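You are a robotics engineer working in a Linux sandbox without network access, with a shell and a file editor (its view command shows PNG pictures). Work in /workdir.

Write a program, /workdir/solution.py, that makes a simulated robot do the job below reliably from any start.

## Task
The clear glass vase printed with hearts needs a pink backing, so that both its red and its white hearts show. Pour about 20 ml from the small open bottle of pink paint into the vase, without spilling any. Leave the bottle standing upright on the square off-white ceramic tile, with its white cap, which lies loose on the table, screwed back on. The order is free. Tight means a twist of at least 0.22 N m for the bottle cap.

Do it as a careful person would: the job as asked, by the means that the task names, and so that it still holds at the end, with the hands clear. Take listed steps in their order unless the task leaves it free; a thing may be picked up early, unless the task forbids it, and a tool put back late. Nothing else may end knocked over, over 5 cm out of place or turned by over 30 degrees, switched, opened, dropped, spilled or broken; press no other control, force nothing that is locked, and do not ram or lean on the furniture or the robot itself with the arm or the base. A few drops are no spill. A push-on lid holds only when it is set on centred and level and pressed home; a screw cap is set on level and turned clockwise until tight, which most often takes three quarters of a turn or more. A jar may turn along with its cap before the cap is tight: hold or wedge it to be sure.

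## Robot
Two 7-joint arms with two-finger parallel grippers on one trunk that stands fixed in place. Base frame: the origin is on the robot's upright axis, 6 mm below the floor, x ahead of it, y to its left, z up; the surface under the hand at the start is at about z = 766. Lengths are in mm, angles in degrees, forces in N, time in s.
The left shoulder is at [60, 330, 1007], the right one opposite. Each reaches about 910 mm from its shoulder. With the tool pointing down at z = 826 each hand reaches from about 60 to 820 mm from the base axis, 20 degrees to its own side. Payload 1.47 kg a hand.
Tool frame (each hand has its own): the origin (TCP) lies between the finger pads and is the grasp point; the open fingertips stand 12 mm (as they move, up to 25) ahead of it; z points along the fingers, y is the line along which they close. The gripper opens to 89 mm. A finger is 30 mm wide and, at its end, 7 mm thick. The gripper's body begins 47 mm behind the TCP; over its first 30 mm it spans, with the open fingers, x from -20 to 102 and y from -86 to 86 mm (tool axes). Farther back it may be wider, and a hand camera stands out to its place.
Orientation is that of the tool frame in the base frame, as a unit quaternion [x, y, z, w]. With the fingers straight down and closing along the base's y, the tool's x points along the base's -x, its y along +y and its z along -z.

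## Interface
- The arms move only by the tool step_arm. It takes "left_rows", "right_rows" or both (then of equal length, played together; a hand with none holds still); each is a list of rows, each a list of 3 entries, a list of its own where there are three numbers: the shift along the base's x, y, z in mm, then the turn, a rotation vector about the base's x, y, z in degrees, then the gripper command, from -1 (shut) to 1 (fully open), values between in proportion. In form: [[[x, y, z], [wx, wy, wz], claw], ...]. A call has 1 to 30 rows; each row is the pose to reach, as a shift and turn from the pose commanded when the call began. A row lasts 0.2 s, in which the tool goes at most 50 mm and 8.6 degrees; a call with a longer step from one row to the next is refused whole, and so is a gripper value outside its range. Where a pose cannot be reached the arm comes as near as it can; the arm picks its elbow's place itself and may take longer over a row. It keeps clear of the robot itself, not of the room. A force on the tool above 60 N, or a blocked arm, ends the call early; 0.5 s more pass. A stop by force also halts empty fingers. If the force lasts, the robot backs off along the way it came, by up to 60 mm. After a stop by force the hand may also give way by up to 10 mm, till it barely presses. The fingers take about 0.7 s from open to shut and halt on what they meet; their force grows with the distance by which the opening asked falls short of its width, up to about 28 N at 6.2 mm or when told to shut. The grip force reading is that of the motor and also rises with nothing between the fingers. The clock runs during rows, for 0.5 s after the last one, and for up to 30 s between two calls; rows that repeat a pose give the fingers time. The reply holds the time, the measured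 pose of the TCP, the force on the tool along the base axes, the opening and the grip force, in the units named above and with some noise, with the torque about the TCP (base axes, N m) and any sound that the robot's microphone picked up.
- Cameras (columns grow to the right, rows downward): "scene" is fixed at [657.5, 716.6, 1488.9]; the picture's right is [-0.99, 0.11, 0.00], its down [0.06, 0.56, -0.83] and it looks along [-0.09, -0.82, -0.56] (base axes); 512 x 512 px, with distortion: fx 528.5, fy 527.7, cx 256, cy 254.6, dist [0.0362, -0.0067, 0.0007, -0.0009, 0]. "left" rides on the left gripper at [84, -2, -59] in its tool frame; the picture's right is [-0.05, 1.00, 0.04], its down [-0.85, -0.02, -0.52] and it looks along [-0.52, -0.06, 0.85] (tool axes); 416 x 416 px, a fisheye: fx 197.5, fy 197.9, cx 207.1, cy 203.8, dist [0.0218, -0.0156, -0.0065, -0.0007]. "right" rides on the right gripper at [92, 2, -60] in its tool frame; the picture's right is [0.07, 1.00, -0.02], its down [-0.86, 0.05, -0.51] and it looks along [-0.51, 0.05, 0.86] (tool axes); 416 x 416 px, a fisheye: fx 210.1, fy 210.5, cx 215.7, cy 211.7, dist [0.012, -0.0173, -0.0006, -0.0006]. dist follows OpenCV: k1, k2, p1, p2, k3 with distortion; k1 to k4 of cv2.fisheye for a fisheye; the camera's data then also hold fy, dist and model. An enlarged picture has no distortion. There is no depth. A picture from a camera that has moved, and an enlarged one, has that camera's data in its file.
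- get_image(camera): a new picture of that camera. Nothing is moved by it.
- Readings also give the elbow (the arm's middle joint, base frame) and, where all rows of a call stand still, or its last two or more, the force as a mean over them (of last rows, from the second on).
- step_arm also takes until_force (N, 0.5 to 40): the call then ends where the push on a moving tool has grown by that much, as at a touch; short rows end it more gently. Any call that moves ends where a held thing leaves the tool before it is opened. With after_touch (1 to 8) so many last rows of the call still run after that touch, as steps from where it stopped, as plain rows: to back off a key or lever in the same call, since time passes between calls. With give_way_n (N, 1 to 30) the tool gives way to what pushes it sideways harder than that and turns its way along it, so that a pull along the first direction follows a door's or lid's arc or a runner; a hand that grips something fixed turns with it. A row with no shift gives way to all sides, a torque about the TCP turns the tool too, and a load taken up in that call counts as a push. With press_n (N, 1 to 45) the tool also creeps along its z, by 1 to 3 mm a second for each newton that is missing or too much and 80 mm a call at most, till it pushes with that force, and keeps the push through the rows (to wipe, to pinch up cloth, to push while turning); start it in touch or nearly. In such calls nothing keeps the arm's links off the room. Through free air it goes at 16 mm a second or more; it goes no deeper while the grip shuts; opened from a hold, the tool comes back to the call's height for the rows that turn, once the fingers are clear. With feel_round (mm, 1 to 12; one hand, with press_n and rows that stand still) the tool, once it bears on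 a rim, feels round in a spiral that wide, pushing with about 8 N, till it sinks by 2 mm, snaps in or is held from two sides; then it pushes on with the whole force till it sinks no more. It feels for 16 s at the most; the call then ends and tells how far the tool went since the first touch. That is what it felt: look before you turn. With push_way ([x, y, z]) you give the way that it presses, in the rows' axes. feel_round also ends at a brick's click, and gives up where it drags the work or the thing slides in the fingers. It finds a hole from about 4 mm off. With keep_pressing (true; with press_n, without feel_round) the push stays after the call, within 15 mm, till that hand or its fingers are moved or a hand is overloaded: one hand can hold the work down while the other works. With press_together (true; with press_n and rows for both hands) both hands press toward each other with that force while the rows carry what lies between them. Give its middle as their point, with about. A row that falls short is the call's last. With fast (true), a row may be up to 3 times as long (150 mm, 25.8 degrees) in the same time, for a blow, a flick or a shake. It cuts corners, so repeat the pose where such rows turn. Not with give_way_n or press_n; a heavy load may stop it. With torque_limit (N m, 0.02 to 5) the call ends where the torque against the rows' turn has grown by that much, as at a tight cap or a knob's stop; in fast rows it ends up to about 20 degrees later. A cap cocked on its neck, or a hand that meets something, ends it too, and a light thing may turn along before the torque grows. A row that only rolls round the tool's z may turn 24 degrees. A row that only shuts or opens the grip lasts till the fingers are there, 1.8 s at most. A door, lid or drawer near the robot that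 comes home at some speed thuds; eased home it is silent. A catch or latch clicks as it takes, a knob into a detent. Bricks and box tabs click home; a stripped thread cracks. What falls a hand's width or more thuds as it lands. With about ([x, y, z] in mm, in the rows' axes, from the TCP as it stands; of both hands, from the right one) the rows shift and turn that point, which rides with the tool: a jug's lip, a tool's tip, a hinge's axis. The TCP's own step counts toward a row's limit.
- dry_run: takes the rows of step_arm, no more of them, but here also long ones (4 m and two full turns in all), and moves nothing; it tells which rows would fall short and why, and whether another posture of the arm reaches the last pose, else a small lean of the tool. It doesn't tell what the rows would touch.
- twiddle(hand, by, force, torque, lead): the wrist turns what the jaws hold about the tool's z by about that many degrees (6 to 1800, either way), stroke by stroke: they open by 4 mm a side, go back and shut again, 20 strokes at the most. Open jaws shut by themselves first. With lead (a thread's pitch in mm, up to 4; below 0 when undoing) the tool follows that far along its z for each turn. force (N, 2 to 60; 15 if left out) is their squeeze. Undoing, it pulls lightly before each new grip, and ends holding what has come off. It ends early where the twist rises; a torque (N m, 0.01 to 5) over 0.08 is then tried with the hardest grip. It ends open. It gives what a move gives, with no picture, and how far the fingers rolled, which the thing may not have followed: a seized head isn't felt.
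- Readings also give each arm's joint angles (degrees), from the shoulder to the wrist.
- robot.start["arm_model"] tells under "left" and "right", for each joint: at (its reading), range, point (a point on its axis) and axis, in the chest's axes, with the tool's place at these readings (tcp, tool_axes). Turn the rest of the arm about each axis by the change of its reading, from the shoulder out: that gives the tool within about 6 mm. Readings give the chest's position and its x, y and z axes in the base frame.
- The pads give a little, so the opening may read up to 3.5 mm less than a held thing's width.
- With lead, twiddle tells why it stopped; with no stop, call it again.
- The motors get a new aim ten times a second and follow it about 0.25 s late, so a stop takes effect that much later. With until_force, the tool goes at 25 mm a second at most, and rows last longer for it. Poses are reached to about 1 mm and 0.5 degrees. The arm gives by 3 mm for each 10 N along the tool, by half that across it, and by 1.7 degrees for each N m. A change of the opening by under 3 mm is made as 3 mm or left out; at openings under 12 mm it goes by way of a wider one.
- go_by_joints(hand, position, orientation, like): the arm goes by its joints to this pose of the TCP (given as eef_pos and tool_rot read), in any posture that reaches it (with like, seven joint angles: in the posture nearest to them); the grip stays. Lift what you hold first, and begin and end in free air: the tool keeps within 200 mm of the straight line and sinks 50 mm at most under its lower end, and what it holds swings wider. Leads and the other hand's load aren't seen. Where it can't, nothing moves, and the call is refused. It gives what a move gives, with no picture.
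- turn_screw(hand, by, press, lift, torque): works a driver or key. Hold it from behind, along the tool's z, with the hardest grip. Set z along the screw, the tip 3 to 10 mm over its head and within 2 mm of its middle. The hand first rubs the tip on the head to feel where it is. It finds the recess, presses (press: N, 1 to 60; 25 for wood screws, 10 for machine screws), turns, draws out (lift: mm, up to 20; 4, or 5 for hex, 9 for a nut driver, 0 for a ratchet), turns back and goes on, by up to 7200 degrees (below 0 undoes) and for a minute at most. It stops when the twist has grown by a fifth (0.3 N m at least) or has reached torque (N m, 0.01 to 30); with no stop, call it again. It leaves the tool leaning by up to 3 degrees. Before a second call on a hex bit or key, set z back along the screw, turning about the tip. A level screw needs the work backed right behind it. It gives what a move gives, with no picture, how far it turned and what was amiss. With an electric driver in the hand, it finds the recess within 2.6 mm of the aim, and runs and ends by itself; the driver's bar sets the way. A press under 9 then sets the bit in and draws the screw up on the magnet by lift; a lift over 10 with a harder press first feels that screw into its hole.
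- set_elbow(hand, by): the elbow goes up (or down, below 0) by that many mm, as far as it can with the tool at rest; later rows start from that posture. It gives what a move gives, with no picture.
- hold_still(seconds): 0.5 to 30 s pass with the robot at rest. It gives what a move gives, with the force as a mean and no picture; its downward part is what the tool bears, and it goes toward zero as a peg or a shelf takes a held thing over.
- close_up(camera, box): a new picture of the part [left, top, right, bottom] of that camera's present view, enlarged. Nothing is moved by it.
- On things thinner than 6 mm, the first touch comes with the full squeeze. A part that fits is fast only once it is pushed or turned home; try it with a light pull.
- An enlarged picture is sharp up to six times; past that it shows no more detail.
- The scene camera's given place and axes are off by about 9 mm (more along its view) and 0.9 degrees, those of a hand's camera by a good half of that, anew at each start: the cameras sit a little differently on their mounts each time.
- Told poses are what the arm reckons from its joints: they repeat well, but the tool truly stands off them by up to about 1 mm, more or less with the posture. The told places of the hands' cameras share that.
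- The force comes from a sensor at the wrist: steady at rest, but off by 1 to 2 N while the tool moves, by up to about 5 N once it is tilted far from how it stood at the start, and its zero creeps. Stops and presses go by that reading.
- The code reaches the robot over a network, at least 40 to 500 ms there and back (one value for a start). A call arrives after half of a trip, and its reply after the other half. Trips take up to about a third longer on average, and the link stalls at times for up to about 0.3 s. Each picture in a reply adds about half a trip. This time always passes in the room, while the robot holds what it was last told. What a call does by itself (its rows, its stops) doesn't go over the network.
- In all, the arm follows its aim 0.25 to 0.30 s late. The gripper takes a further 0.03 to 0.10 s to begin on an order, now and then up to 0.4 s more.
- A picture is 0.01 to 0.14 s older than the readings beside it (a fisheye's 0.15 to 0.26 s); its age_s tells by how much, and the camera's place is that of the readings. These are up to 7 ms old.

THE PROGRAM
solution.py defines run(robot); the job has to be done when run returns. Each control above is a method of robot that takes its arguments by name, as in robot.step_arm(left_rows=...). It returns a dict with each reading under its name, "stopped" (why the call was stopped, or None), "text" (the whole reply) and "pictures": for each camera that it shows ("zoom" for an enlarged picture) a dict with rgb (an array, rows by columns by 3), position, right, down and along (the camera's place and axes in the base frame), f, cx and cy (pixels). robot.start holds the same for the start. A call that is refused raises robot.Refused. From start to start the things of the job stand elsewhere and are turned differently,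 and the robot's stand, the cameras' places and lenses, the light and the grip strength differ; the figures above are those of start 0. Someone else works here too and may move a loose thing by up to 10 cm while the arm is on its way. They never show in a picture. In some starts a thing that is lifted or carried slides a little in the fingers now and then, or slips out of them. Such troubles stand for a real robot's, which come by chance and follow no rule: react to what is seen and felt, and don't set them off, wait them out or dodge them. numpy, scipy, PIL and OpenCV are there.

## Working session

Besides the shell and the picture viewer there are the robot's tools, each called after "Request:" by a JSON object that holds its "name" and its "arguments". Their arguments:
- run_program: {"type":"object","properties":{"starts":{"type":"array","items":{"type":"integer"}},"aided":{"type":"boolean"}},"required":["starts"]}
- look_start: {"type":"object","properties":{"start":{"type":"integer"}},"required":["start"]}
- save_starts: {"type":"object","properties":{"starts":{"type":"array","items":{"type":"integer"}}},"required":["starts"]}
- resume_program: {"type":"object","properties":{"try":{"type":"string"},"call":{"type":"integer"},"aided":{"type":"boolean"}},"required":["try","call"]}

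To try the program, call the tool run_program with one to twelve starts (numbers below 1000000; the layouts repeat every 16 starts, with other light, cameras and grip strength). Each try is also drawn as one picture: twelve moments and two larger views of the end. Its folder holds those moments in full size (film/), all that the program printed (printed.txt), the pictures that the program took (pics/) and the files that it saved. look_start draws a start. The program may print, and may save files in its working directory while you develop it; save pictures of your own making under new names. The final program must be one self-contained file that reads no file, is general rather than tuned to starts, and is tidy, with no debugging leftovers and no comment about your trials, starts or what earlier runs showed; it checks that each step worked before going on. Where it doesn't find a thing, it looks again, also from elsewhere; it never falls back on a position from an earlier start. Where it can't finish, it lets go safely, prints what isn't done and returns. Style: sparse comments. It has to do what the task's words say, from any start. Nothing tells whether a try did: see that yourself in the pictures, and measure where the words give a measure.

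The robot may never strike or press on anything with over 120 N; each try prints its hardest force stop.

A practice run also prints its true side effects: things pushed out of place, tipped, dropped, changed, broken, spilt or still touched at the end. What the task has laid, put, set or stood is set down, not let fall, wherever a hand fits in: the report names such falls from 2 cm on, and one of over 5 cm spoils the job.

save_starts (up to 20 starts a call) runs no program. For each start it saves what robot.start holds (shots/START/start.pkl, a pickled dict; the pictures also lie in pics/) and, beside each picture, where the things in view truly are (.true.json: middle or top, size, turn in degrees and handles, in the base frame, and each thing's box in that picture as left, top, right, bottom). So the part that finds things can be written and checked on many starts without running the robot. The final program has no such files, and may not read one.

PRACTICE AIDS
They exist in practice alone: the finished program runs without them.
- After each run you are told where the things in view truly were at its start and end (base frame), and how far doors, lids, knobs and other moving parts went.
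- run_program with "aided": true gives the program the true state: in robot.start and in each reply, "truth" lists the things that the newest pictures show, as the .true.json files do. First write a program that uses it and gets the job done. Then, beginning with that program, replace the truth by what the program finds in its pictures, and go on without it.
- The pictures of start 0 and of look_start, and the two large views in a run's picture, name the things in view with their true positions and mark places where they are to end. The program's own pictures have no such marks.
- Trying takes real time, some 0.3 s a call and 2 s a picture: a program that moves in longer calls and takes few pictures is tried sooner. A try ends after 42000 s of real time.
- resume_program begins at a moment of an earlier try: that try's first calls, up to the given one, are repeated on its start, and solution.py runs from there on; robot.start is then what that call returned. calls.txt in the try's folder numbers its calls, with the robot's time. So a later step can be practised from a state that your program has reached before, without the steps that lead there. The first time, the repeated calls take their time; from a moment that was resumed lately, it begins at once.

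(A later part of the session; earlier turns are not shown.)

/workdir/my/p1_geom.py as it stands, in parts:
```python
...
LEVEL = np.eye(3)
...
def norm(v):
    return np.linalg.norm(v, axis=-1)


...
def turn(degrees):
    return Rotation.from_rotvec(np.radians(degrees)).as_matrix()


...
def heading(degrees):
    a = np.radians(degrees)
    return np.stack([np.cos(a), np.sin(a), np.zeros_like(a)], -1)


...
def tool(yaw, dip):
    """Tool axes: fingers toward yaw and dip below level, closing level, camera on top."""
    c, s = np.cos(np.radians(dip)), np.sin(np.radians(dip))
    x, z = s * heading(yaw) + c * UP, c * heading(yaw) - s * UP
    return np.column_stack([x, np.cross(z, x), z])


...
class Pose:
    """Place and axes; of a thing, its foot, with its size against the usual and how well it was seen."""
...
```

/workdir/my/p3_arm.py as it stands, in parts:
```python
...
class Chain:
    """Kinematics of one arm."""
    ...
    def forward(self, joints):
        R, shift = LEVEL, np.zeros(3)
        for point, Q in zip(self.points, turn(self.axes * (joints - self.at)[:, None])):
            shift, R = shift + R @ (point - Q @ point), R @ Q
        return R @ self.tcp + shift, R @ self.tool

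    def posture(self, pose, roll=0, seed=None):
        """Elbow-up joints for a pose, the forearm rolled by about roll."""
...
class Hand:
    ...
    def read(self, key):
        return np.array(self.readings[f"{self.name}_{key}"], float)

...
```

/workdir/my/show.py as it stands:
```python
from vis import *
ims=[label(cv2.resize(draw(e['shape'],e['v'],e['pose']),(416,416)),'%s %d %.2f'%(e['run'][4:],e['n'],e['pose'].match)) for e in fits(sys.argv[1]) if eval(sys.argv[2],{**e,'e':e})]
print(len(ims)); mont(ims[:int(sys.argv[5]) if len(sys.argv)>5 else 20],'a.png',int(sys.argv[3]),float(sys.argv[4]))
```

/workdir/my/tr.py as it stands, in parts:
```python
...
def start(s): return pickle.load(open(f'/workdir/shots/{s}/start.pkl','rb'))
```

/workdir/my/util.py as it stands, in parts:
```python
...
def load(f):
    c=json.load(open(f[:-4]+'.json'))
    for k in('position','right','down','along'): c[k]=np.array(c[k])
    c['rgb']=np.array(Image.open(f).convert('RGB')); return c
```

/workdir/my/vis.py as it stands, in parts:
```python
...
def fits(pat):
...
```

Request:
{"name": "run_program", "arguments": {"starts": [0,1,2,3,4,5], "aided": true}}

```text
start 0: the program ran to its end; ended at 409 s after 238 calls; force stops 0; side effects: none; picture: runs/021_start0/film.png
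truly, at the start (base frame, mm): paint bottle middle [648.0, -239.0, 807.0], turned 173.0 degrees; heart print vase middle [894.0, -250.0, 839.0], turned 59.0 degrees; ceramic tile middle [570.0, 128.0, 769.0], turned 149.0 degrees; string art plaque middle [602.0, -389.0, 922.0], turned 171.0 degrees
truly, at the end (base frame, mm): paint bottle middle [574.0, 133.0, 813.0], turned -163.0 degrees; heart print vase middle [894.0, -250.0, 839.0], turned 59.0 degrees; ceramic tile middle [571.0, 128.0, 769.0], turned 149.0 degrees; bottle cap middle [574.0, 133.0, 855.0], turned 121.0 degrees; white paper sheet middle [696.0, 402.0, 766.0], its own corners [[553.0, 506.0, 766.0], [559.0, 290.0, 766.0], [838.0, 297.0, 766.0], [832.0, 513.0, 766.0]], 100% lying open; teaspoon middle [646.0, 260.0, 773.0], turned -11.0 degrees; sponge middle [635.0, 578.0, 782.0]; white paper strip middle [404.0, 524.0, 766.0], its own corners [[355.0, 667.0, 766.0], [328.0, 394.0, 766.0], [453.0, 382.0, 766.0], [479.0, 655.0, 766.0]], 100% lying open; gem bowl middle [789.0, 166.0, 805.0], turned -107.0 degrees; gem tray middle [845.0, 573.0, 772.0], turned -92.0 degrees; LED tea light middle [897.0, 98.0, 783.0], turned -60.0 degrees; plywood gift tag middle [619.0, 729.0, 767.0], turned -92.0 degrees; paint dish middle [900.0, 301.0, 779.0], turned -63.0 degrees; large wooden heart middle [911.0, 443.0, 769.0], turned -50.0 degrees; LED tea light middle [922.0, 185.0, 783.0], turned -65.0 degrees; plywood gift tag middle [729.0, 736.0, 767.0], turned -86.0 degrees
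truly, parts that move: butterfly box flap turns from 0 (shut) to 95 (open) degrees: -0 at the start, -0 to -0 on the way, -0 at the end; butterfly box lid turns from 0 (shut) to 115 (open) degrees: -0 at the start, -0 to -0 on the way, -0 at the end; bead case lid turns from 0 (shut) to 130 (open) degrees: -0 at the start, -0 to -0 on the way, -0 at the end; rose print box flap turns from 0 (shut) to 95 (open) degrees: 0 at the start, 0 to 0 on the way, 0 at the end; rose print box lid turns from 0 (shut) to 115 (open) degrees: -0 at the start, -0 to -0 on the way, -0 at the end
Trouble: test: cap let fall.
The cap has fallen over.
104 162.1 POSTURE [-25.3, 12.4, 53.4, 136.5, 31.0, -20.1, -34.3] [-53.   19.1  82.  147.4  30.5 -37.9 -36.8]
Trouble: the cap slipped out of the right hand.
Trouble: test: cap let fall.
174 264.2 FEEL [-1.7, -2.0, -7.8]
175 309.8 twiddle {'fingers rolled': 457.0} [574.0, -59.8, 1061.6]
Trouble: test: bottle let fall.
Done.
real 625 clock 407.8 calls 238

start 1: the program ran to its end; ended at 206 s after 139 calls; force stops 0; side effects: none; picture: runs/021_start1/film.png
truly, at the start (base frame, mm): paint bottle middle [720.0, -84.0, 797.0], turned 165.0 degrees; heart print vase middle [816.0, -155.0, 829.0], turned 35.0 degrees; ceramic tile middle [542.0, -43.0, 759.0], turned 108.0 degrees; bottle cap middle [443.0, -193.0, 768.0], turned -114.0 degrees; string art plaque middle [589.0, -412.0, 919.0], turned 171.0 degrees
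truly, at the end (base frame, mm): paint bottle middle [718.0, -76.0, 797.0], turned 163.0 degrees; heart print vase middle [736.0, -131.0, 829.0], turned 20.0 degrees; ceramic tile middle [542.0, -43.0, 759.0], turned 108.0 degrees; gem bowl middle [757.0, 137.0, 795.0], turned -136.0 degrees; LED tea light middle [885.0, 86.0, 773.0], turned -69.0 degrees; white paper sheet middle [658.0, 376.0, 756.0], its own corners [[517.0, 483.0, 756.0], [519.0, 267.0, 756.0], [798.0, 270.0, 756.0], [796.0, 486.0, 756.0]], 100% lying open; teaspoon middle [637.0, 237.0, 763.0], turned 0.0 degrees; paint brush middle [646.0, -337.0, 760.0], turned -11.0 degrees; butterfly box flap middle [615.0, -370.0, 812.0], turned to -0.0 degrees (shut 0.0, open 95.0); bottle cap middle [443.0, -193.0, 768.0], turned -114.0 degrees; nozzle cap middle [941.0, -342.0, 866.0], turned -159.0 degrees; LED tea light middle [878.0, 178.0, 773.0], turned -76.0 degrees; string art plaque middle [589.0, -412.0, 919.0], turned 171.0 degrees; jar lid middle [988.0, 152.0, 823.0], turned -152.0 degrees; glue bottle middle [941.0, -342.0, 807.0], turned -159.0 degrees; sponge middle [600.0, 554.0, 772.0]
truly, parts that move: butterfly box flap turns from 0 (shut) to 95 (open) degrees: -0 at the start, -0 to -0 on the way, -0 at the end; butterfly box lid turns from 0 (shut) to 115 (open) degrees: -0 at the start, -0 to -0 on the way, -0 at the end; rose print box flap turns from 0 (shut) to 95 (open) degrees: 0 at the start, 0 to 0 on the way, 0 at the end
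Trouble: the right arm stopped short: stopped in row 9 (right hand): the force on the tool changed by as much as was asked; the commanded pose now lies on the row's line, as far along as the tool got.
Trouble: the right arm stopped short: stopped in row 9 (right hand): the force on the tool changed by as much as was asked; the commanded pose now lies on the row's line, as far along as the tool got.
Trouble: the right arm stopped short: stopped in row 9 (right hand): the force on the tool changed by as much as was asked; the commanded pose now lies on the row's line, as far along as the tool got.
Trouble: the right arm stopped short: stopped in row 9 (right hand): the force on the tool changed by as much as was asked; the commanded pose now lies on the row's line, as far along as the tool got.
Trouble: the right arm stopped short: stopped in row 8 (right hand): the force on the tool changed by as much as was asked; the commanded pose now lies on the row's line, as far along as the tool got.
Trouble: the right arm stopped short: stopped in row 9 (right hand): the force on the tool changed by as much as was asked; the commanded pose now lies on the row's line, as far along as the tool got.
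Trouble: the right arm stopped short: stopped in row 8 (right hand): the force on the tool changed by as much as was asked; the commanded pose now lies on the row's line, as far along as the tool got.
Trouble: the right arm stopped short: stopped in row 9 (right hand): the force on the tool changed by as much as was asked; the commanded pose now lies on the row's line, as far along as the tool got.
Trouble: the right arm stopped short: stopped in row 9 (right hand): the force on the tool changed by as much as was asked; the commanded pose now lies on the row's line, as far along as the tool got.
Trouble: the right arm stopped short: stopped in row 9 (right hand): the force on the tool changed by as much as was asked; the commanded pose now lies on the row's line, as far along as the tool got.
Not done: the cap is not screwed on; the bottle does not stand on the tile.
real 264 clock 205.8 calls 139

start 2: the program ran to its end; ended at 704 s after 361 calls; force stops 0; side effects: none; picture: runs/021_start2/film.png
truly, at the start (base frame, mm): paint bottle middle [522.0, -279.0, 811.0], turned -117.0 degrees; heart print vase middle [909.0, -197.0, 843.0], turned -108.0 degrees; ceramic tile middle [659.0, -108.0, 773.0], turned -27.0 degrees; string art plaque middle [599.0, -427.0, 932.0], turned 168.0 degrees; easel strut middle [591.0, -467.0, 906.0], turned to 45.2 degrees (shut 0.0, open 45.0); bottle cap middle [459.0, -197.0, 782.0], turned -148.0 degrees; butterfly box lid middle [621.0, -460.0, 855.0], turned to -0.0 degrees (shut 0.0, open 115.0); butterfly box flap middle [627.0, -386.0, 826.0], turned to -0.0 degrees (shut 0.0, open 95.0)
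truly, at the end (base frame, mm): paint bottle middle [659.0, -108.0, 817.0], turned -123.0 degrees; heart print vase middle [909.0, -197.0, 843.0], turned -108.0 degrees; ceramic tile middle [659.0, -108.0, 773.0], turned -27.0 degrees; bottle cap middle [659.0, -108.0, 859.0], turned -65.0 degrees; teaspoon middle [652.0, 218.0, 777.0], turned 2.0 degrees; gem bowl middle [771.0, 102.0, 809.0], turned -133.0 degrees; butterfly box flap middle [627.0, -386.0, 826.0], turned to -0.0 degrees (shut 0.0, open 95.0); paint brush middle [653.0, -348.0, 774.0], turned -1.0 degrees; string art plaque middle [599.0, -427.0, 932.0], turned 168.0 degrees; LED tea light middle [890.0, 66.0, 787.0], turned -116.0 degrees; white paper sheet middle [698.0, 358.0, 770.0], its own corners [[561.0, 470.0, 770.0], [555.0, 254.0, 770.0], [834.0, 246.0, 770.0], [840.0, 462.0, 770.0]], 100% lying open; butterfly box lid middle [621.0, -460.0, 855.0], turned to -0.0 degrees (shut 0.0, open 115.0); butterfly box middle [622.0, -458.0, 812.0], turned 175.0 degrees; round bead case middle [769.0, -509.0, 912.0], turned -95.0 degrees; nozzle cap middle [962.0, -369.0, 879.0], turned -154.0 degrees; LED tea light middle [936.0, 139.0, 787.0], turned -86.0 degrees
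truly, parts that move: easel strut turns from 0 (shut) to 45 (open) degrees: 45.2 at the start, 45.2 to 45.2 on the way, 45.2 at the end; butterfly box lid turns from 0 (shut) to 115 (open) degrees: -0 at the start, -0 to -0 on the way, -0 at the end; butterfly box flap turns from 0 (shut) to 95 (open) degrees: -0 at the start, -0 to -0 on the way, -0 at the end; bead case lid turns from 0 (shut) to 130 (open) degrees: -0 at the start, -0 to -0 on the way, -0 at the end; rose print box flap turns from 0 (shut) to 95 (open) degrees: 0 at the start, 0 to 0 on the way, 0 at the end
Trouble: test: cap let fall.
The cap has fallen over.
 96 178.5 REFUSED go_by_joints right [500.9  -9.9 970.8]
The cap has fallen over.
124 237.8 REFUSED go_by_joints right [500.9  -9.9 970.8]
Trouble: test: cap let fall.
The cap has fallen over.
The cap has fallen over.
204 395.2 REFUSED go_by_joints right [500.9  -9.9 970.8]
The cap has fallen over.
244 465.2 REFUSED go_by_joints right [500.9  -9.9 970.8]
281 536.9 FEEL [1.0, -0.5, -7.5]
282 580.4 twiddle {'fingers rolled': 457.0} [576.4, -58.8, 1069.1]
296 608.0 POSTURE [25.4, -1.7, 4.3, 125.3, 44.5, 36.5, -15.0] [ 47.8  -1.8 -17.9 125.5  44.   35.9 -14.9]
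Trouble: test: bottle let fall.
321 646.7 POSTURE [50.2, 3.0, 5.6, 142.4, 49.9, -32.5, -30.5] [ 60.3   2.9  -4.7 142.6  49.2 -32.  -29.5]
Done.
real 1023 clock 703.0 calls 357

start 3: the program ran to its end; ended at 659 s after 362 calls; force stops 0; side effects: none; picture: runs/021_start3/film.png
truly, at the start (base frame, mm): paint bottle middle [625.0, -165.0, 797.0], turned 160.0 degrees; heart print vase middle [805.0, -98.0, 829.0], turned 82.0 degrees; ceramic tile middle [598.0, 48.0, 759.0], turned 115.0 degrees
truly, at the end (base frame, mm): paint bottle middle [601.0, 44.0, 803.0], turned 177.0 degrees; heart print vase middle [805.0, -98.0, 829.0], turned 82.0 degrees; ceramic tile middle [598.0, 48.0, 759.0], turned 115.0 degrees; bottle cap middle [601.0, 44.0, 845.0], turned -114.0 degrees; white paper sheet middle [682.0, 401.0, 756.0], its own corners [[538.0, 503.0, 756.0], [547.0, 287.0, 756.0], [826.0, 299.0, 756.0], [816.0, 515.0, 756.0]], 100% lying open; teaspoon middle [665.0, 262.0, 763.0], turned 1.0 degrees; gem bowl middle [753.0, 147.0, 795.0], turned -140.0 degrees; white paper strip middle [388.0, 519.0, 756.0], its own corners [[336.0, 661.0, 756.0], [315.0, 387.0, 756.0], [439.0, 377.0, 756.0], [461.0, 651.0, 756.0]], 100% lying open; sponge middle [570.0, 603.0, 772.0]; LED tea light middle [902.0, 112.0, 773.0], turned -121.0 degrees; flat back gem middle [802.0, 567.0, 763.0], turned 137.0 degrees; flat back gem middle [821.0, 549.0, 763.0], turned -48.0 degrees; paint dish middle [896.0, 312.0, 769.0], turned -31.0 degrees; LED tea light middle [914.0, 190.0, 773.0], turned -134.0 degrees; flat back gem middle [809.0, 592.0, 763.0], turned 100.0 degrees; gem tray middle [828.0, 575.0, 763.0], turned -91.0 degrees
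truly, parts that move: butterfly box flap turns from 0 (shut) to 95 (open) degrees: -0 at the start, -0 to -0 on the way, -0 at the end; butterfly box lid turns from 0 (shut) to 115 (open) degrees: -0 at the start, -0 to -0 on the way, -0 at the end; bead case lid turns from 0 (shut) to 130 (open) degrees: -0 at the start, -0 to -0 on the way, -0 at the end; rose print box flap turns from 0 (shut) to 95 (open) degrees: 0 at the start, 0 to 0 on the way, 0 at the end
 70 122.8 POSTURE [21.0, -1.6, -1.7, 140.0, 10.3, 1.8, -10.7] [ 35.3  -1.8 -16.3 140.2   8.5   1.6  -9.6]
Trouble: test: cap let fall.
The cap has fallen over.
The cap has fallen over.
123 222.2 REFUSED go_by_joints right [ 578.4 -161.5  955.5]
The cap has fallen over.
Trouble: test: cap let fall.
The cap has fallen over.
210 383.4 REFUSED go_by_joints right [ 578.4 -161.5  955.5]
The cap has fallen over.
Trouble: the lying cap is not where it was.
The cap has fallen over.
314 547.3 FEEL [-3.0, 1.7, -7.5]
315 591.7 twiddle {'fingers rolled': 451.0} [576.1, -58.1, 1050.2]
319 594.7 SLID left capped bottle [-1.   0.  -6.2] 1.3
330 619.5 REFUSED go_by_joints right [ 578.4 -161.5  975.5]
331 621.7 REFUSED go_by_joints right [ 578.4 -161.5  975.5]
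332 623.6 REFUSED go_by_joints right [ 578.4 -161.5  975.5]
Trouble: a move of the right arm was refused: it found no way there; nothing moved.
Done.
real 1012 clock 658.0 calls 357

start 4: the program ran to its end; ended at 188 s after 119 calls; force stops 0; side effects: paint pink is still touched; paint pink/cap is still touched; picture: runs/021_start4/film.png
truly, at the start (base frame, mm): paint bottle middle [794.0, -160.0, 795.0], turned -93.0 degrees; heart print vase middle [903.0, -166.0, 826.0], turned 160.0 degrees; ceramic tile middle [549.0, 164.0, 757.0], turned 7.0 degrees; bottle cap middle [487.0, -102.0, 766.0], turned -56.0 degrees; string art plaque middle [663.0, -343.0, 915.0], turned 177.0 degrees
truly, at the end (base frame, mm): paint bottle middle [603.0, 127.0, 1016.0], turned -59.0 degrees; heart print vase middle [903.0, -166.0, 826.0], turned 160.0 degrees; ceramic tile middle [549.0, 164.0, 757.0], turned 7.0 degrees; bottle cap middle [560.0, -100.0, 1066.0], turned -30.0 degrees; gem bowl middle [753.0, 217.0, 793.0], turned -58.0 degrees; teaspoon middle [643.0, 326.0, 761.0], turned 1.0 degrees; string art plaque middle [663.0, -343.0, 915.0], turned 177.0 degrees; butterfly box flap middle [685.0, -298.0, 809.0], turned to -0.0 degrees (shut 0.0, open 95.0); paint brush middle [713.0, -240.0, 758.0], turned 5.0 degrees; butterfly box lid middle [691.0, -372.0, 839.0], turned to -0.0 degrees (shut 0.0, open 115.0); LED tea light middle [923.0, 250.0, 771.0], turned -63.0 degrees; white paper sheet middle [665.0, 468.0, 754.0], its own corners [[516.0, 563.0, 754.0], [536.0, 348.0, 754.0], [814.0, 373.0, 754.0], [794.0, 588.0, 754.0]], 100% lying open; butterfly box middle [691.0, -371.0, 795.0], turned -176.0 degrees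; round bead case middle [839.0, -384.0, 895.0], turned -88.0 degrees; paint dish middle [889.0, 392.0, 767.0], turned -32.0 degrees
truly, parts that move: butterfly box flap turns from 0 (shut) to 95 (open) degrees: -0 at the start, -0 to -0 on the way, -0 at the end; butterfly box lid turns from 0 (shut) to 115 (open) degrees: -0 at the start, -0 to -0 on the way, -0 at the end; bead case lid turns from 0 (shut) to 130 (open) degrees: -0 at the start, -0 to -0 on the way, -0 at the end; rose print box flap turns from 0 (shut) to 95 (open) degrees: 0 at the start, 0 to 0 on the way, 0 at the end; rose print box lid turns from 0 (shut) to 115 (open) degrees: -0 at the start, -0 to -0 on the way, -0 at the end
Trouble: the cap slipped out of the right hand.
The cap has fallen over.
 92 155.1 REFUSED go_by_joints right [ 578.3 -161.4  953.4]
Trouble: the right arm stopped short: stopped in row 3 (right hand): the arm was blocked; the commanded pose is now the measured one.
 97 167.7 REFUSED go_by_joints right [569.2 -54.8 982.1]
 98 170.6 REFUSED go_by_joints right [569.2 -54.8 982.1]
Trouble: the right arm stopped short: out of reach.
Trouble: the right arm stopped short: out of reach.
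Trouble: the right arm stopped short: out of reach.
102 175.1 REFUSED go_by_joints right [569.2 -54.8 982.1]
Trouble: the right arm stopped short: out of reach.
Trouble: the right arm stopped short: out of reach.
Trouble: the right arm stopped short: out of reach.
Trouble: the right arm stopped short: out of reach.
Trouble: the right arm stopped short: out of reach.
108 181.4 REFUSED go_by_joints right [569.2 -54.8 982.1]
Trouble: the right arm stopped short: out of reach.
Trouble: the right arm stopped short: out of reach.
Trouble: the right arm stopped short: out of reach.
Trouble: the right arm stopped short: out of reach.
Trouble: the right arm stopped short: out of reach.
Not done: the cap is not screwed on; the bottle does not stand on the tile; a hand still holds its load, for want of a safe place.
real 293 clock 188.1 calls 114

start 5: the program ran to its end; ended at 261 s after 175 calls; force stops 0; side effects: none; picture: runs/021_start5/film.png
truly, at the start (base frame, mm): paint bottle middle [611.0, -249.0, 801.0], turned 19.0 degrees; heart print vase middle [897.0, -347.0, 833.0], turned -12.0 degrees; ceramic tile middle [659.0, -114.0, 763.0], turned 3.0 degrees; bottle cap middle [475.0, -257.0, 772.0], turned -74.0 degrees
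truly, at the end (base frame, mm): paint bottle middle [666.0, -120.0, 807.0], turned 32.0 degrees; heart print vase middle [897.0, -347.0, 833.0], turned -12.0 degrees; ceramic tile middle [659.0, -114.0, 763.0], turned 3.0 degrees; bottle cap middle [529.0, 8.0, 772.0], turned -96.0 degrees; teaspoon middle [703.0, 113.0, 767.0], turned 13.0 degrees; gem bowl middle [823.0, 33.0, 799.0], turned -142.0 degrees; white paper sheet middle [734.0, 275.0, 760.0], its own corners [[602.0, 392.0, 760.0], [588.0, 176.0, 760.0], [866.0, 158.0, 760.0], [881.0, 373.0, 760.0]], 100% lying open; white paper strip middle [455.0, 424.0, 760.0], its own corners [[420.0, 571.0, 760.0], [368.0, 301.0, 760.0], [491.0, 277.0, 760.0], [542.0, 547.0, 760.0]], 100% lying open; paint brush middle [673.0, -424.0, 764.0], turned -2.0 degrees; butterfly box flap middle [635.0, -466.0, 816.0], turned to -0.0 degrees (shut 0.0, open 95.0); string art plaque middle [605.0, -506.0, 923.0], turned 166.0 degrees; LED tea light middle [971.0, 18.0, 777.0], turned -110.0 degrees; sponge middle [691.0, 456.0, 776.0]; butterfly box lid middle [626.0, -539.0, 846.0], turned to -0.0 degrees (shut 0.0, open 115.0); LED tea light middle [990.0, 77.0, 777.0], turned -117.0 degrees; jar lid middle [1049.0, 30.0, 826.0], turned -144.0 degrees
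truly, parts that move: butterfly box flap turns from 0 (shut) to 95 (open) degrees: -0 at the start, -0 to -0 on the way, -0 at the end; butterfly box lid turns from 0 (shut) to 115 (open) degrees: -0 at the start, -0 to -0 on the way, -0 at the end; bead case lid turns from 0 (shut) to 130 (open) degrees: -0 at the start, -0 to -0 on the way, -0 at the end; rose print box flap turns from 0 (shut) to 95 (open) degrees: 0 at the start, 0 to 0 on the way, 0 at the end
Trouble: test: cap let fall.
 97 143.9 REFUSED go_by_joints right [606.2  68.5 958. ]
 98 145.8 REFUSED go_by_joints right [606.2  68.5 958. ]
 99 147.5 REFUSED go_by_joints right [606.2  68.5 958. ]
Trouble: a move of the right arm was refused: it found no way there; nothing moved.
Trouble: the right arm stopped short: out of reach.
Trouble: the right arm stopped short: out of reach.
Trouble: the right arm stopped short: out of reach.
Trouble: test: bottle let fall.
136 209.0 POSTURE [41.7, -3.1, 12.8, 153.2, 44.8, -35.2, -23.2] [ 52.1  -2.7   3.1 152.7  46.6 -35.8 -24.7]
Not done: the cap is not screwed on.
real 512 clock 260.1 calls 172
```

```bash
cd /workdir/runs && grep -v fingers 021_start1/log.txt | head -40 | cut -c1-150; echo; grep -v fingers 021_start4/log.txt | sed -n '/bring_cap/,$p' | head -50 | cut -c1-190; sed -n '88,104p' 021_start4/calls.txt | cut -c1-260
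```

```text
  0   0.0 > survey
  3   0.0 fit paint bottle <genexpr> measure [703.  -99.5 762. ] tilt 0.0 size 0.989 match 0.93 err [-17.  -15.5   6. ] 0
  5   0.0 fit vase <genexpr> measure [ 798.5 -170.5  762. ] tilt 0.0 size 0.985 match 0.92 err [-17.5 -15.5   4.9] 0
  7   0.0 fit cap <genexpr> measure [ 424.7 -210.9  762. ] tilt 0.0 size 1.001 match 0.99 err [-18.3 -17.9   6. ] 0
  9   0.0 fit tile <genexpr> measure [524.  -59.7 762. ] tilt 0.0 size 0.999 match 1.00 err [-18.  -16.7   6. ] 0
 19  20.7 > pour
 19  20.7 > close_bottle
 19  20.7 > take_bottle
 20  26.2 > find_upright
 20  26.2 > find
 22  27.4 fit paint bottle looks measure [721.6 -80.8 762. ] tilt 0.0 size 0.981 match 0.94 err [1.6 3.2 5.7] 0
 24  29.5 fit paint bottle find_upright measure [721.  -80.5 762. ] tilt 0.0 size 0.989 match 0.92 err [1.  3.5 6. ] 0
 24  29.5 > pick
 27  33.7 fit paint bottle confirm measure [721.1 -81.3 762. ] tilt 0.0 size 0.981 match 0.96 err [1.1 2.7 5.7] 0
 27  33.7 > level
 27  33.7 table 755.5 size 1.000 [756.0, 839.0]
 29  39.6 STOP step_arm stopped in row 9 (right hand): the force on the tool changed by as much as was asked; the  [718.5, -82.7, 916.9] 66.0 88.8
 29  39.6 > back_off
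 31  42.9 > close_bottle
 31  42.9 > take_bottle
 32  44.6 > find_upright
 32  44.6 > find
 34  46.3 fit paint bottle looks measure [722.1 -81.3 755.5] tilt 0.0 size 0.999 match 0.94 err [ 2.1  2.7 -0.1] 0
 36  48.3 fit paint bottle find_upright measure [722.1 -80.9 755.5] tilt 0.0 size 1.010 match 0.91 err [2.1 3.1 0.4] 0
 36  48.3 > pick
 39  52.4 fit paint bottle confirm measure [720.6 -81.  755.5] tilt 0.0 size 0.996 match 0.96 err [ 0.6  3.  -0.2] 0
 39  52.4 > level
 39  52.4 table 754.7 size 1.000 [756.0, 839.0]
 41  58.2 STOP step_arm stopped in row 9 (right hand): the force on the tool changed by as much as was asked; the  [718.8, -82.0, 915.0] 66.0 88.8
 41  58.2 > back_off
 43  61.5 > close_bottle
 43  61.5 > take_bottle
 44  62.4 > find_upright
 44  62.4 > find
 46  64.0 fit paint bottle looks measure [722.1 -80.  754.7] tilt 0.0 size 1.007 match 0.93 err [ 2.1  4.  -0.5] 0
 48  66.1 fit paint bottle find_upright measure [721.6 -81.1 754.7] tilt 0.0 size 1.011 match 0.93 err [ 1.6  2.9 -0.3] 0
 48  66.1 > pick
 51  70.3 fit paint bottle confirm measure [720.9 -81.7 754.7] tilt 0.0 size 0.998 match 0.96 err [ 0.9  2.3 -0.8] 0
 51  70.3 > level
 51  70.3 table 754.5 size 1.000 [756.0, 839.0]

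 49  81.0 > bring_cap
 50  84.6 > find_upright
 50  84.6 > find
 52  87.4 fit cap looks measure [ 485.8 -102.   753.4] tilt 0.0 size 1.015 match 1.00 err [-1.2  0.  -0.4] 0
 54  89.3 fit cap find_upright measure [ 485.1 -101.8  753.4] tilt 0.0 size 1.015 match 0.99 err [-1.9  0.2 -0.4] 0
 55  89.3 > pick
 58  93.7 fit cap confirm measure [ 485.2 -101.8  753.4] tilt 0.0 size 1.009 match 1.00 err [-1.8  0.2 -0.5] 0
 61 100.9 fit cap confirm measure [ 485.5 -102.2  753.4] tilt 0.0 size 1.005 match 0.97 err [-1.5 -0.2 -0.6] 0
 64 106.8 fit cap confirm measure [ 485.7 -102.8  753.4] tilt 0.0 size 1.005 match 0.92 err [-1.3 -0.8 -0.6] 0
 67 112.8 fit cap g see_load [ 486.  -102.3  814.2] tilt 0.5 size 1.000 match 0.96 err [-1.1 -0.3  0.2] 0
 68 115.0 STOP step_arm stopped in row 5 (right hand): the held thing left the tool; the commanded pose is now the [485.5, -102.4, 898.6] 0.0 32.5
 68 115.0 > back_off
 70 121.4 > close_bottle
 70 121.4 > bring_cap
 71 122.6 > find_upright
 71 122.6 > find
 73 124.0 fit cap looks measure [500.9 -98.7 753.4] tilt 0.0 size 0.920 match 0.22 err [-64.1 -40.7  -1.6] 180
 75 124.0 fit cap <genexpr> measure [563.3 -58.6 753.4] tilt 0.0 size 1.008 match 0.99 err [-1.7 -0.6 -0.5] 180
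 77 127.9 fit cap find_upright measure [563.4 -57.6 753.4] tilt 0.0 size 1.019 match 1.00 err [-1.6  0.4 -0.4] 180
 78 127.9 > tip_up
 78 127.9 > pick
 81 132.7 fit cap confirm measure [564.1 -57.7 753.4] tilt 0.0 size 1.021 match 0.97 err [-0.9  0.3 -0.4] 180
 84 139.8 fit cap confirm measure [563.8 -57.7 753.4] tilt 0.0 size 1.011 match 0.97 err [-1.2  0.3 -0.5] 180
 87 145.7 fit cap confirm measure [563.4 -57.9 753.4] tilt 0.0 size 1.006 match 0.88 err [-1.6  0.1 -0.6] 180
 90 151.6 fit cap g see_load [564.  -57.7 814.2] tilt 1.1 size 1.000 match 0.98 err [-1.8  0.3  0.2] 180
 92 155.1 fit cap g see_load [564.3 -57.7 954.2] tilt 1.0 size 1.000 match 0.97 err [-1.5  0.3  1.2] 180
 92 155.1 REFUSED go_by_joints right [ 578.3 -161.4  953.4]
 94 162.4 ELBOW [167.0, -366.8, 1282.0]
 95 162.4 fit cap g see_load [ 603.7 -151.7  943.7] tilt 79.3 size 1.000 match 0.97 err [-0.5 -0.4 -2.1] 100
 96 164.2 STOP step_arm stopped in row 3 (right hand): the arm was blocked; the commanded pose is now the measured [577.7, -156.5, 952.7] 26.8 32.5
 96 164.2 ELBOW [173.0, -368.0, 1280.0]
 96 164.2 > back_off
 97 167.7 ELBOW [82.0, -355.1, 1303.1]
 97 167.7 > close_bottle
 97 167.7 > put_back
 97 167.7 REFUSED go_by_joints right [569.2 -54.8 982.1]
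 98 170.6 REFUSED go_by_joints right [569.2 -54.8 982.1]
 99 171.9 > back_off
100 172.9 > back_off
101 173.9 > back_off
102 175.1 > stand_on_tile
102 175.1 > put_back
102 175.1 REFUSED go_by_joints right [569.2 -54.8 982.1]
103 176.4 > back_off
104 177.4 > back_off
105 178.4 > back_off
106 179.4 > back_off
107 180.4 > back_off
108 181.4 > put_back
108 181.4 REFUSED go_by_joints right [569.2 -54.8 982.1]
88 148.2 s step_arm
89 151.6 s step_arm
90 151.8 s close_up
91 155.1 s step_arm
92 155.3 s close_up
93 158.7 s step_arm
94 162.4 s go_by_joints
95 162.7 s close_up
96 164.2 s step_arm
97 167.7 s step_arm
98 170.6 s step_arm
99 171.9 s step_arm
100 172.9 s step_arm
101 173.9 s step_arm
102 175.1 s step_arm
103 176.4 s step_arm
104 177.4 s step_arm
```

View /workdir/runs/021_start4/film.png

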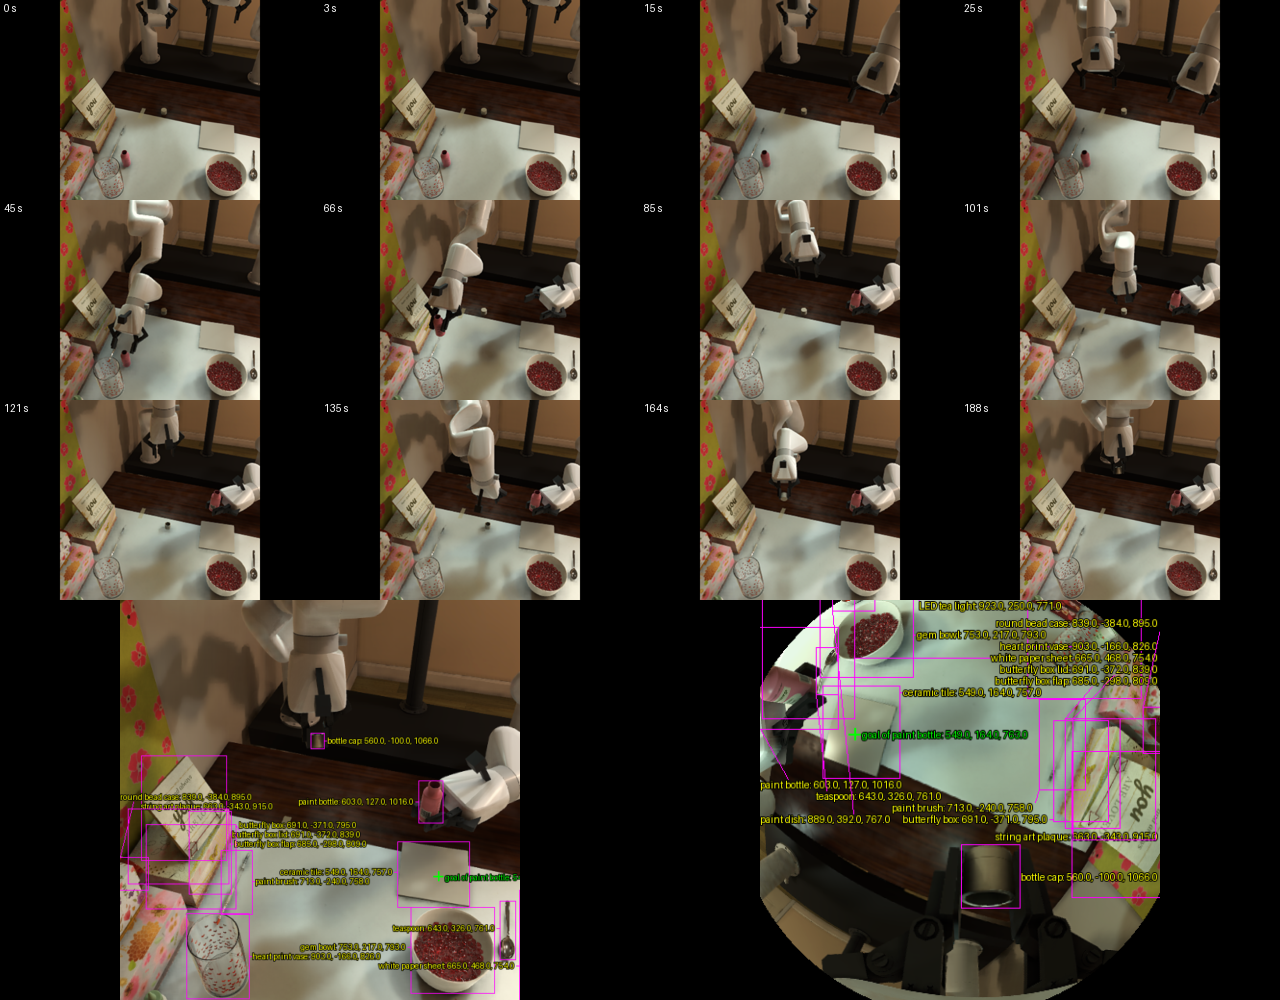

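```bash
cd /workdir && cat > solution.py <<'E'
def run(robot):
    s = robot.start
    print(s['right_joint angles'], s['right_eef_pos'], s['right_tool_rot'], s['right_contact_force'])
    for d in ([0,0,-30],[0,0,30],[30,0,0],[-30,0,0]):
        print(d, robot.dry_run(right_rows=[[d,[0,0,0],-1]])['text'][:420])
    r = robot.step_arm(right_rows=[[[0,0,-12*i],[0,0,0],-1] for i in range(1,5)])
    print(r['text'][:900])
E
grep -n "1 " runs/021_start1/log.txt | grep -c STOP; python - <<'E'
import pickle
for e in pickle.load(open('/workdir/runs/021_start1/fits.pkl','rb')):
    if e['truth'] and e['kind']=='paint bottle': print(e['n'],e['truth']['centre'],end='; ')
E
```

```text
3
3 [720.0, -84.0, 797.0]; 22 [720.0, -84.0, 797.0]; 24 [720.0, -84.0, 797.0]; 27 [720.0, -84.0, 797.0]; 34 [720.0, -84.0, 797.0]; 36 [720.0, -84.0, 797.0]; 39 [720.0, -84.0, 797.0]; 46 [720.0, -84.0, 797.0]; 48 [720.0, -84.0, 797.0]; 51 [720.0, -84.0, 797.0]; 58 [720.0, -84.0, 797.0]; 60 [720.0, -84.0, 797.0]; 63 [720.0, -84.0, 797.0]; 70 [720.0, -83.0, 797.0]; 72 [720.0, -83.0, 797.0]; 75 [720.0, -83.0, 797.0]; 82 [720.0, -82.0, 797.0]; 84 [720.0, -82.0, 797.0]; 87 [720.0, -82.0, 797.0]; 94 [719.0, -81.0, 797.0]; 96 [719.0, -81.0, 797.0]; 99 [719.0, -81.0, 797.0]; 106 [719.0, -80.0, 797.0]; 108 [719.0, -80.0, 797.0]; 111 [719.0, -80.0, 797.0]; 118 [719.0, -79.0, 797.0]; 120 [719.0, -79.0, 797.0]; 123 [719.0, -79.0, 797.0]; 130 [718.0, -77.0, 797.0]; 132 [718.0, -77.0, 797.0]; 135 [718.0, -77.0, 797.0]; 
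```

Request:
{"name": "resume_program", "arguments": {"try": "021_start4", "call": 94}}

```text
start 4: the program ran to its end; ended at 162 s after 5 calls; force stops 0; side effects: paint pink is still touched; picture: runs/022_start4/film.png
truly, at the start (base frame, mm): paint bottle middle [794.0, -160.0, 795.0], turned -93.0 degrees; heart print vase middle [903.0, -166.0, 826.0], turned 160.0 degrees; ceramic tile middle [549.0, 164.0, 757.0], turned 7.0 degrees; bottle cap middle [487.0, -102.0, 766.0], turned -56.0 degrees; string art plaque middle [663.0, -343.0, 915.0], turned 177.0 degrees
truly, at the end (base frame, mm): paint bottle middle [603.0, 128.0, 1016.0], turned -58.0 degrees; heart print vase middle [903.0, -166.0, 826.0], turned 160.0 degrees; ceramic tile middle [549.0, 164.0, 757.0], turned 7.0 degrees; string art plaque middle [663.0, -343.0, 915.0], turned 177.0 degrees; butterfly box flap middle [685.0, -298.0, 809.0], turned to -0.0 degrees (shut 0.0, open 95.0); bottle cap middle [616.0, -25.0, 766.0], turned -51.0 degrees; paint brush middle [713.0, -240.0, 758.0], turned 5.0 degrees; gem bowl middle [753.0, 217.0, 793.0], turned -58.0 degrees; butterfly box lid middle [691.0, -372.0, 839.0], turned to -0.0 degrees (shut 0.0, open 115.0); teaspoon middle [643.0, 326.0, 761.0], turned 1.0 degrees; butterfly box middle [691.0, -371.0, 795.0], turned -176.0 degrees; round bead case middle [839.0, -384.0, 895.0], turned -88.0 degrees; bead case lid middle [839.0, -408.0, 914.0], turned to -0.0 degrees (shut 0.0, open 130.0); LED tea light middle [923.0, 250.0, 771.0], turned -63.0 degrees; white paper sheet middle [665.0, 468.0, 754.0], its own corners [[516.0, 563.0, 754.0], [536.0, 348.0, 754.0], [814.0, 373.0, 754.0],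 [794.0, 588.0, 754.0]], 100% lying open; wild flower box lid middle [952.0, -377.0, 933.0], turned -178.0 degrees
truly, parts that move: butterfly box flap turns from 0 (shut) to 95 (open) degrees: -0 at the start, -0 to -0 on the way, -0 at the end; butterfly box lid turns from 0 (shut) to 115 (open) degrees: -0 at the start, -0 to -0 on the way, -0 at the end; bead case lid turns from 0 (shut) to 130 (open) degrees: -0 at the start, -0 to -0 on the way, -0 at the end; rose print box flap turns from 0 (shut) to 95 (open) degrees: 0 at the start, 0 to 0 on the way, 0 at the end; rose print box lid turns from 0 (shut) to 115 (open) degrees: -0 at the start, -0 to -0 on the way, -0 at the end
[-45.7, 17.2, 72.9, 148.3, 25.1, -38.9, -30.9] [577.3, -160.2, 955.2] [0.855, 0.139, 0.495, -0.075] [-0.4, -0.3, 0.6]
[0, 0, -30] every row is in reach
[0, 0, 30] every row is in reach
[30, 0, 0] every row is in reach
[-30, 0, 0] every row is in reach
clock: 162.3
left_eef_pos: [600.0, 131.1, 983.7]
left_tool_rot: [0.653, -0.271, 0.653, 0.271]
left_contact_force: [-0.2, 0.6, -1.8]
left_torque: [-0.11, -0.14, -0.05]
left_finger_gap: 32.5
left_gripper_force: 27.0
left_joint angles: [-64.7, 90.6, 84.7, 143.8, -8.6, -34.2, -85.2]
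left_elbow: [232.3, 573.0, 999.0]
right_eef_pos: [578.7, -156.3, 955.1]
right_tool_rot: [0.851, 0.144, 0.499, -0.074]
right_contact_force: [-0.2, -0.4, 0.3]
right_torque: [0.02, 0.03, 0.04]
right_finger_gap: 0.0
right_gripper_force: 21.3
right_joint angles: [-43.8, 18.1, 71.4, 148.0, 24.8, -40.1, -31.7]
right_elbow: [171.9, -368.0, 1279.7]
right joints allow a turn about the tool's z of: [300.0, -170.0]
the right forearm leant on something, up to 61 N
chest position: [-0.4, 1.0, 1007.0]
chest axes: [[1.0, 0.0, 0.0005], [0.0, 1.0, -0.0012], [-0.0005, 0.0012, 1.0]]
hardest press of base, trunk or arm so far: 60 N
s
```

View /workdir/runs/021_start1/film.png

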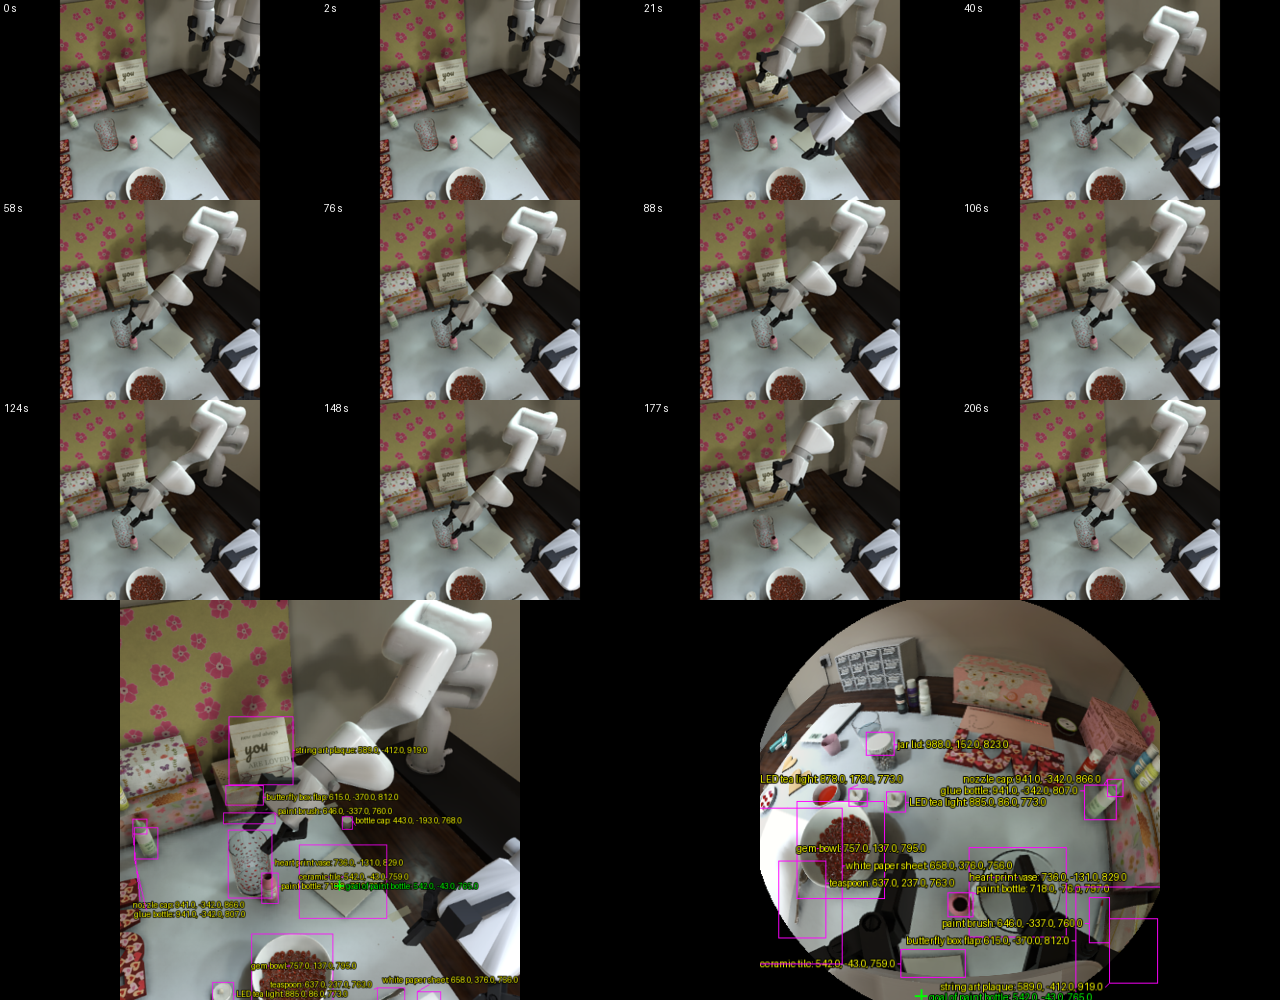

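```bash
cd /workdir/my && cat > t18.py <<'E'
from vis import *
exec(open('p3_arm.py').read())
s=pickle.load(open('/workdir/shots/0/start.pkl','rb')); ch=Chain(s['arm_model']['right'],np.array(s['chest position']))
def elbow(j):
    R, shift = LEVEL, np.zeros(3)
    for point, Q in list(zip(ch.points, turn(ch.axes * (j - ch.at)[:, None])))[:3]:
        shift, R = shift + R @ (point - Q @ point), R @ Q
    return R@ch.points[3]+shift
if __name__=='__main__':
  for d in (420,465,545,620,700,780):
    for yaw in (-40,-12,0,28):
        out=[]
        for h in (222,52):
            p=np.r_[(ch.shoulder+heading(8.)*d)[:2],760+h]; P=Pose(p,tool(8+yaw,30)); j=ch.posture(P,40)
            out+=[str(j.round().astype(int)).ljust(36),'%4d %2d'%(elbow(j)[1],norm(ch.forward(j)[0]-p))]
        print(d,'%3d'%yaw,*out)
E
python t18.py; grep -v fingers ../runs/021_start3/log.txt | grep -B8 -A6 -m1 '^25[0-9].*back_off\|^24[0-9].*back_off\|^23[0-9].*back_off\|^26[0-9].*back_off' | cut -c1-150; python show.py 021_start1 'kind=="paint bottle" and n<40' 6 0.5
```

```text
420 -40 [ 24   4  20 142  97 -59 -40]        -284  0 [ 42  35   1 147  74 -61   2]        -186  0
420 -12 [ -3 -22  32 169  43 -29 -12]        -298  0 [  9  35  12 163  24 -79   1]        -285  0
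420   0 [ 48 -27 -26 171  37 -34 -34]        -412  0 [-29  43  37 165   5 -80 -26]        -415  0
420  28 [-16  -5 -10 153 -85 -50  37]        -346  0 [ -94   85   79  164   30  -39 -117] -625  0
465 -40 [-25  25  70 133  84 -77 -43]        -344  0 [ 39  38   0 138  73 -59  -4]        -191  0
465 -12 [ 13  -9  14 160  48 -35 -23]        -317  0 [  5  35  16 155  24 -72  -5]        -299  0
465   0 [ 67 -20 -47 163  34 -36 -35]        -407  0 [-37  48  47 157   9 -74 -35]        -445  0
465  28 [ 70 -46 -62 157  41 -10 -83]        -528  0 [ -86   89   82  155   37  -40 -123] -618  0
545 -40 [  1  26  39 115  87 -66 -52]        -295  0 [ 22  45  13 119  72 -62 -21]        -227  0
545 -12 [ 27   4  -4 144  45 -33 -26]        -300  0 [  1  39  19 140  26 -63 -13]        -310  0
545   0 [ -4   1  12 150   0 -30   0]        -322  0 [-34  50  47 143  13 -63 -39]        -435  0
545  28 [  13   -4  -11  134  100   29 -121] -332  0 [ -72   80   79  140   32  -33 -111] -590  0
620 -40 [  9  37  29  93  88 -64 -63]        -272  0 [ 22  53  10  98  77 -57 -35]        -221  0
620 -12 [ 33  16 -14 129  44 -27 -25]        -270  0 [  1  44  19 125  29 -54 -21]        -308  0
620   0 [-35  19  54 131  33 -30 -38]        -367  0 [-23  49  39 128  14 -52 -35]        -398  0
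620  28 [-68  40  84 126  39  -6 -84]        -489  0 [ -60   75   75  125   31  -25 -105] -552  0
700 -40 [ 75  66 -78 102  38  17  35]         -80  0 [ 14  70  26  64  76 -61 -60]        -237  0
700 -12 [ 38  29 -24 111  42 -18 -20]        -234  0 [  6  51  15 105  34 -43 -27]        -289  0
700   0 [-11  27  29 112  37 -22 -43]        -337  0 [-19  57  39 109  20 -43 -44]        -384  0
700  28 [-46  40  64 107  41   1 -83]        -444  0 [ -46   72   69  105   38  -16 -107] -500  0
780 -40 [ 59  73 -77  77  36  26  40]        -114  0 [ 56  88 -70  76  37  16  51]        -115  0
780 -12 [ 37  44 -31  89  40  -6 -13]        -208  0 [ 19  61  -4  82  41 -26 -24]        -241  0
780   0 [  8  38   7  90  40 -11 -40]        -291  0 [-11  66  39  83  32 -32 -60]        -353  0
780  28 [-23  44  40  85  43  11 -79]        -389  0 [ -28   69   54   82   41   -2 -100] -427  0
225 407.3 fit cap <genexpr> measure [621.5 -19.2 755.5] tilt 0.0 size 0.935 match 0.27 err [ 28.5 148.8  -3.2] 90
226 407.3 fit cap looks measure [ 595.1 -171.9  755.5] tilt 0.0 size 0.938 match 0.78 err [ 2.1 -3.9 -3.2] 90
228 414.2 fit cap find_upright measure [ 596.1 -168.2  755.5] tilt 0.0 size 1.026 match 0.64 err [ 3.1 -0.2 -2.1] 90
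230 414.2 fit lying cap <genexpr> measure [ 596.2 -164.6  755.5] tilt 0.0 size 0.920 match 0.86 err
230 414.2 > tip_up
230 414.2 > pick
232 420.5 ELBOW [216.8, -352.1, 1259.0]
233 420.5 fit lying cap confirm measure [ 595.7 -178.4  755.5] tilt 0.0 size 0.920 match 0.68 err
233 420.5 > back_off
234 422.8 ELBOW [216.8, -350.8, 1259.2]
235 426.4 > close_bottle
235 426.4 > bring_cap
236 427.6 > find_upright
236 427.6 > find
238 430.4 fit cap looks measure [ 595.  -163.3  755.5] tilt 0.0 size 0.952 match 0.63 err [ 2.   4.7 -3. ] 90
7
```

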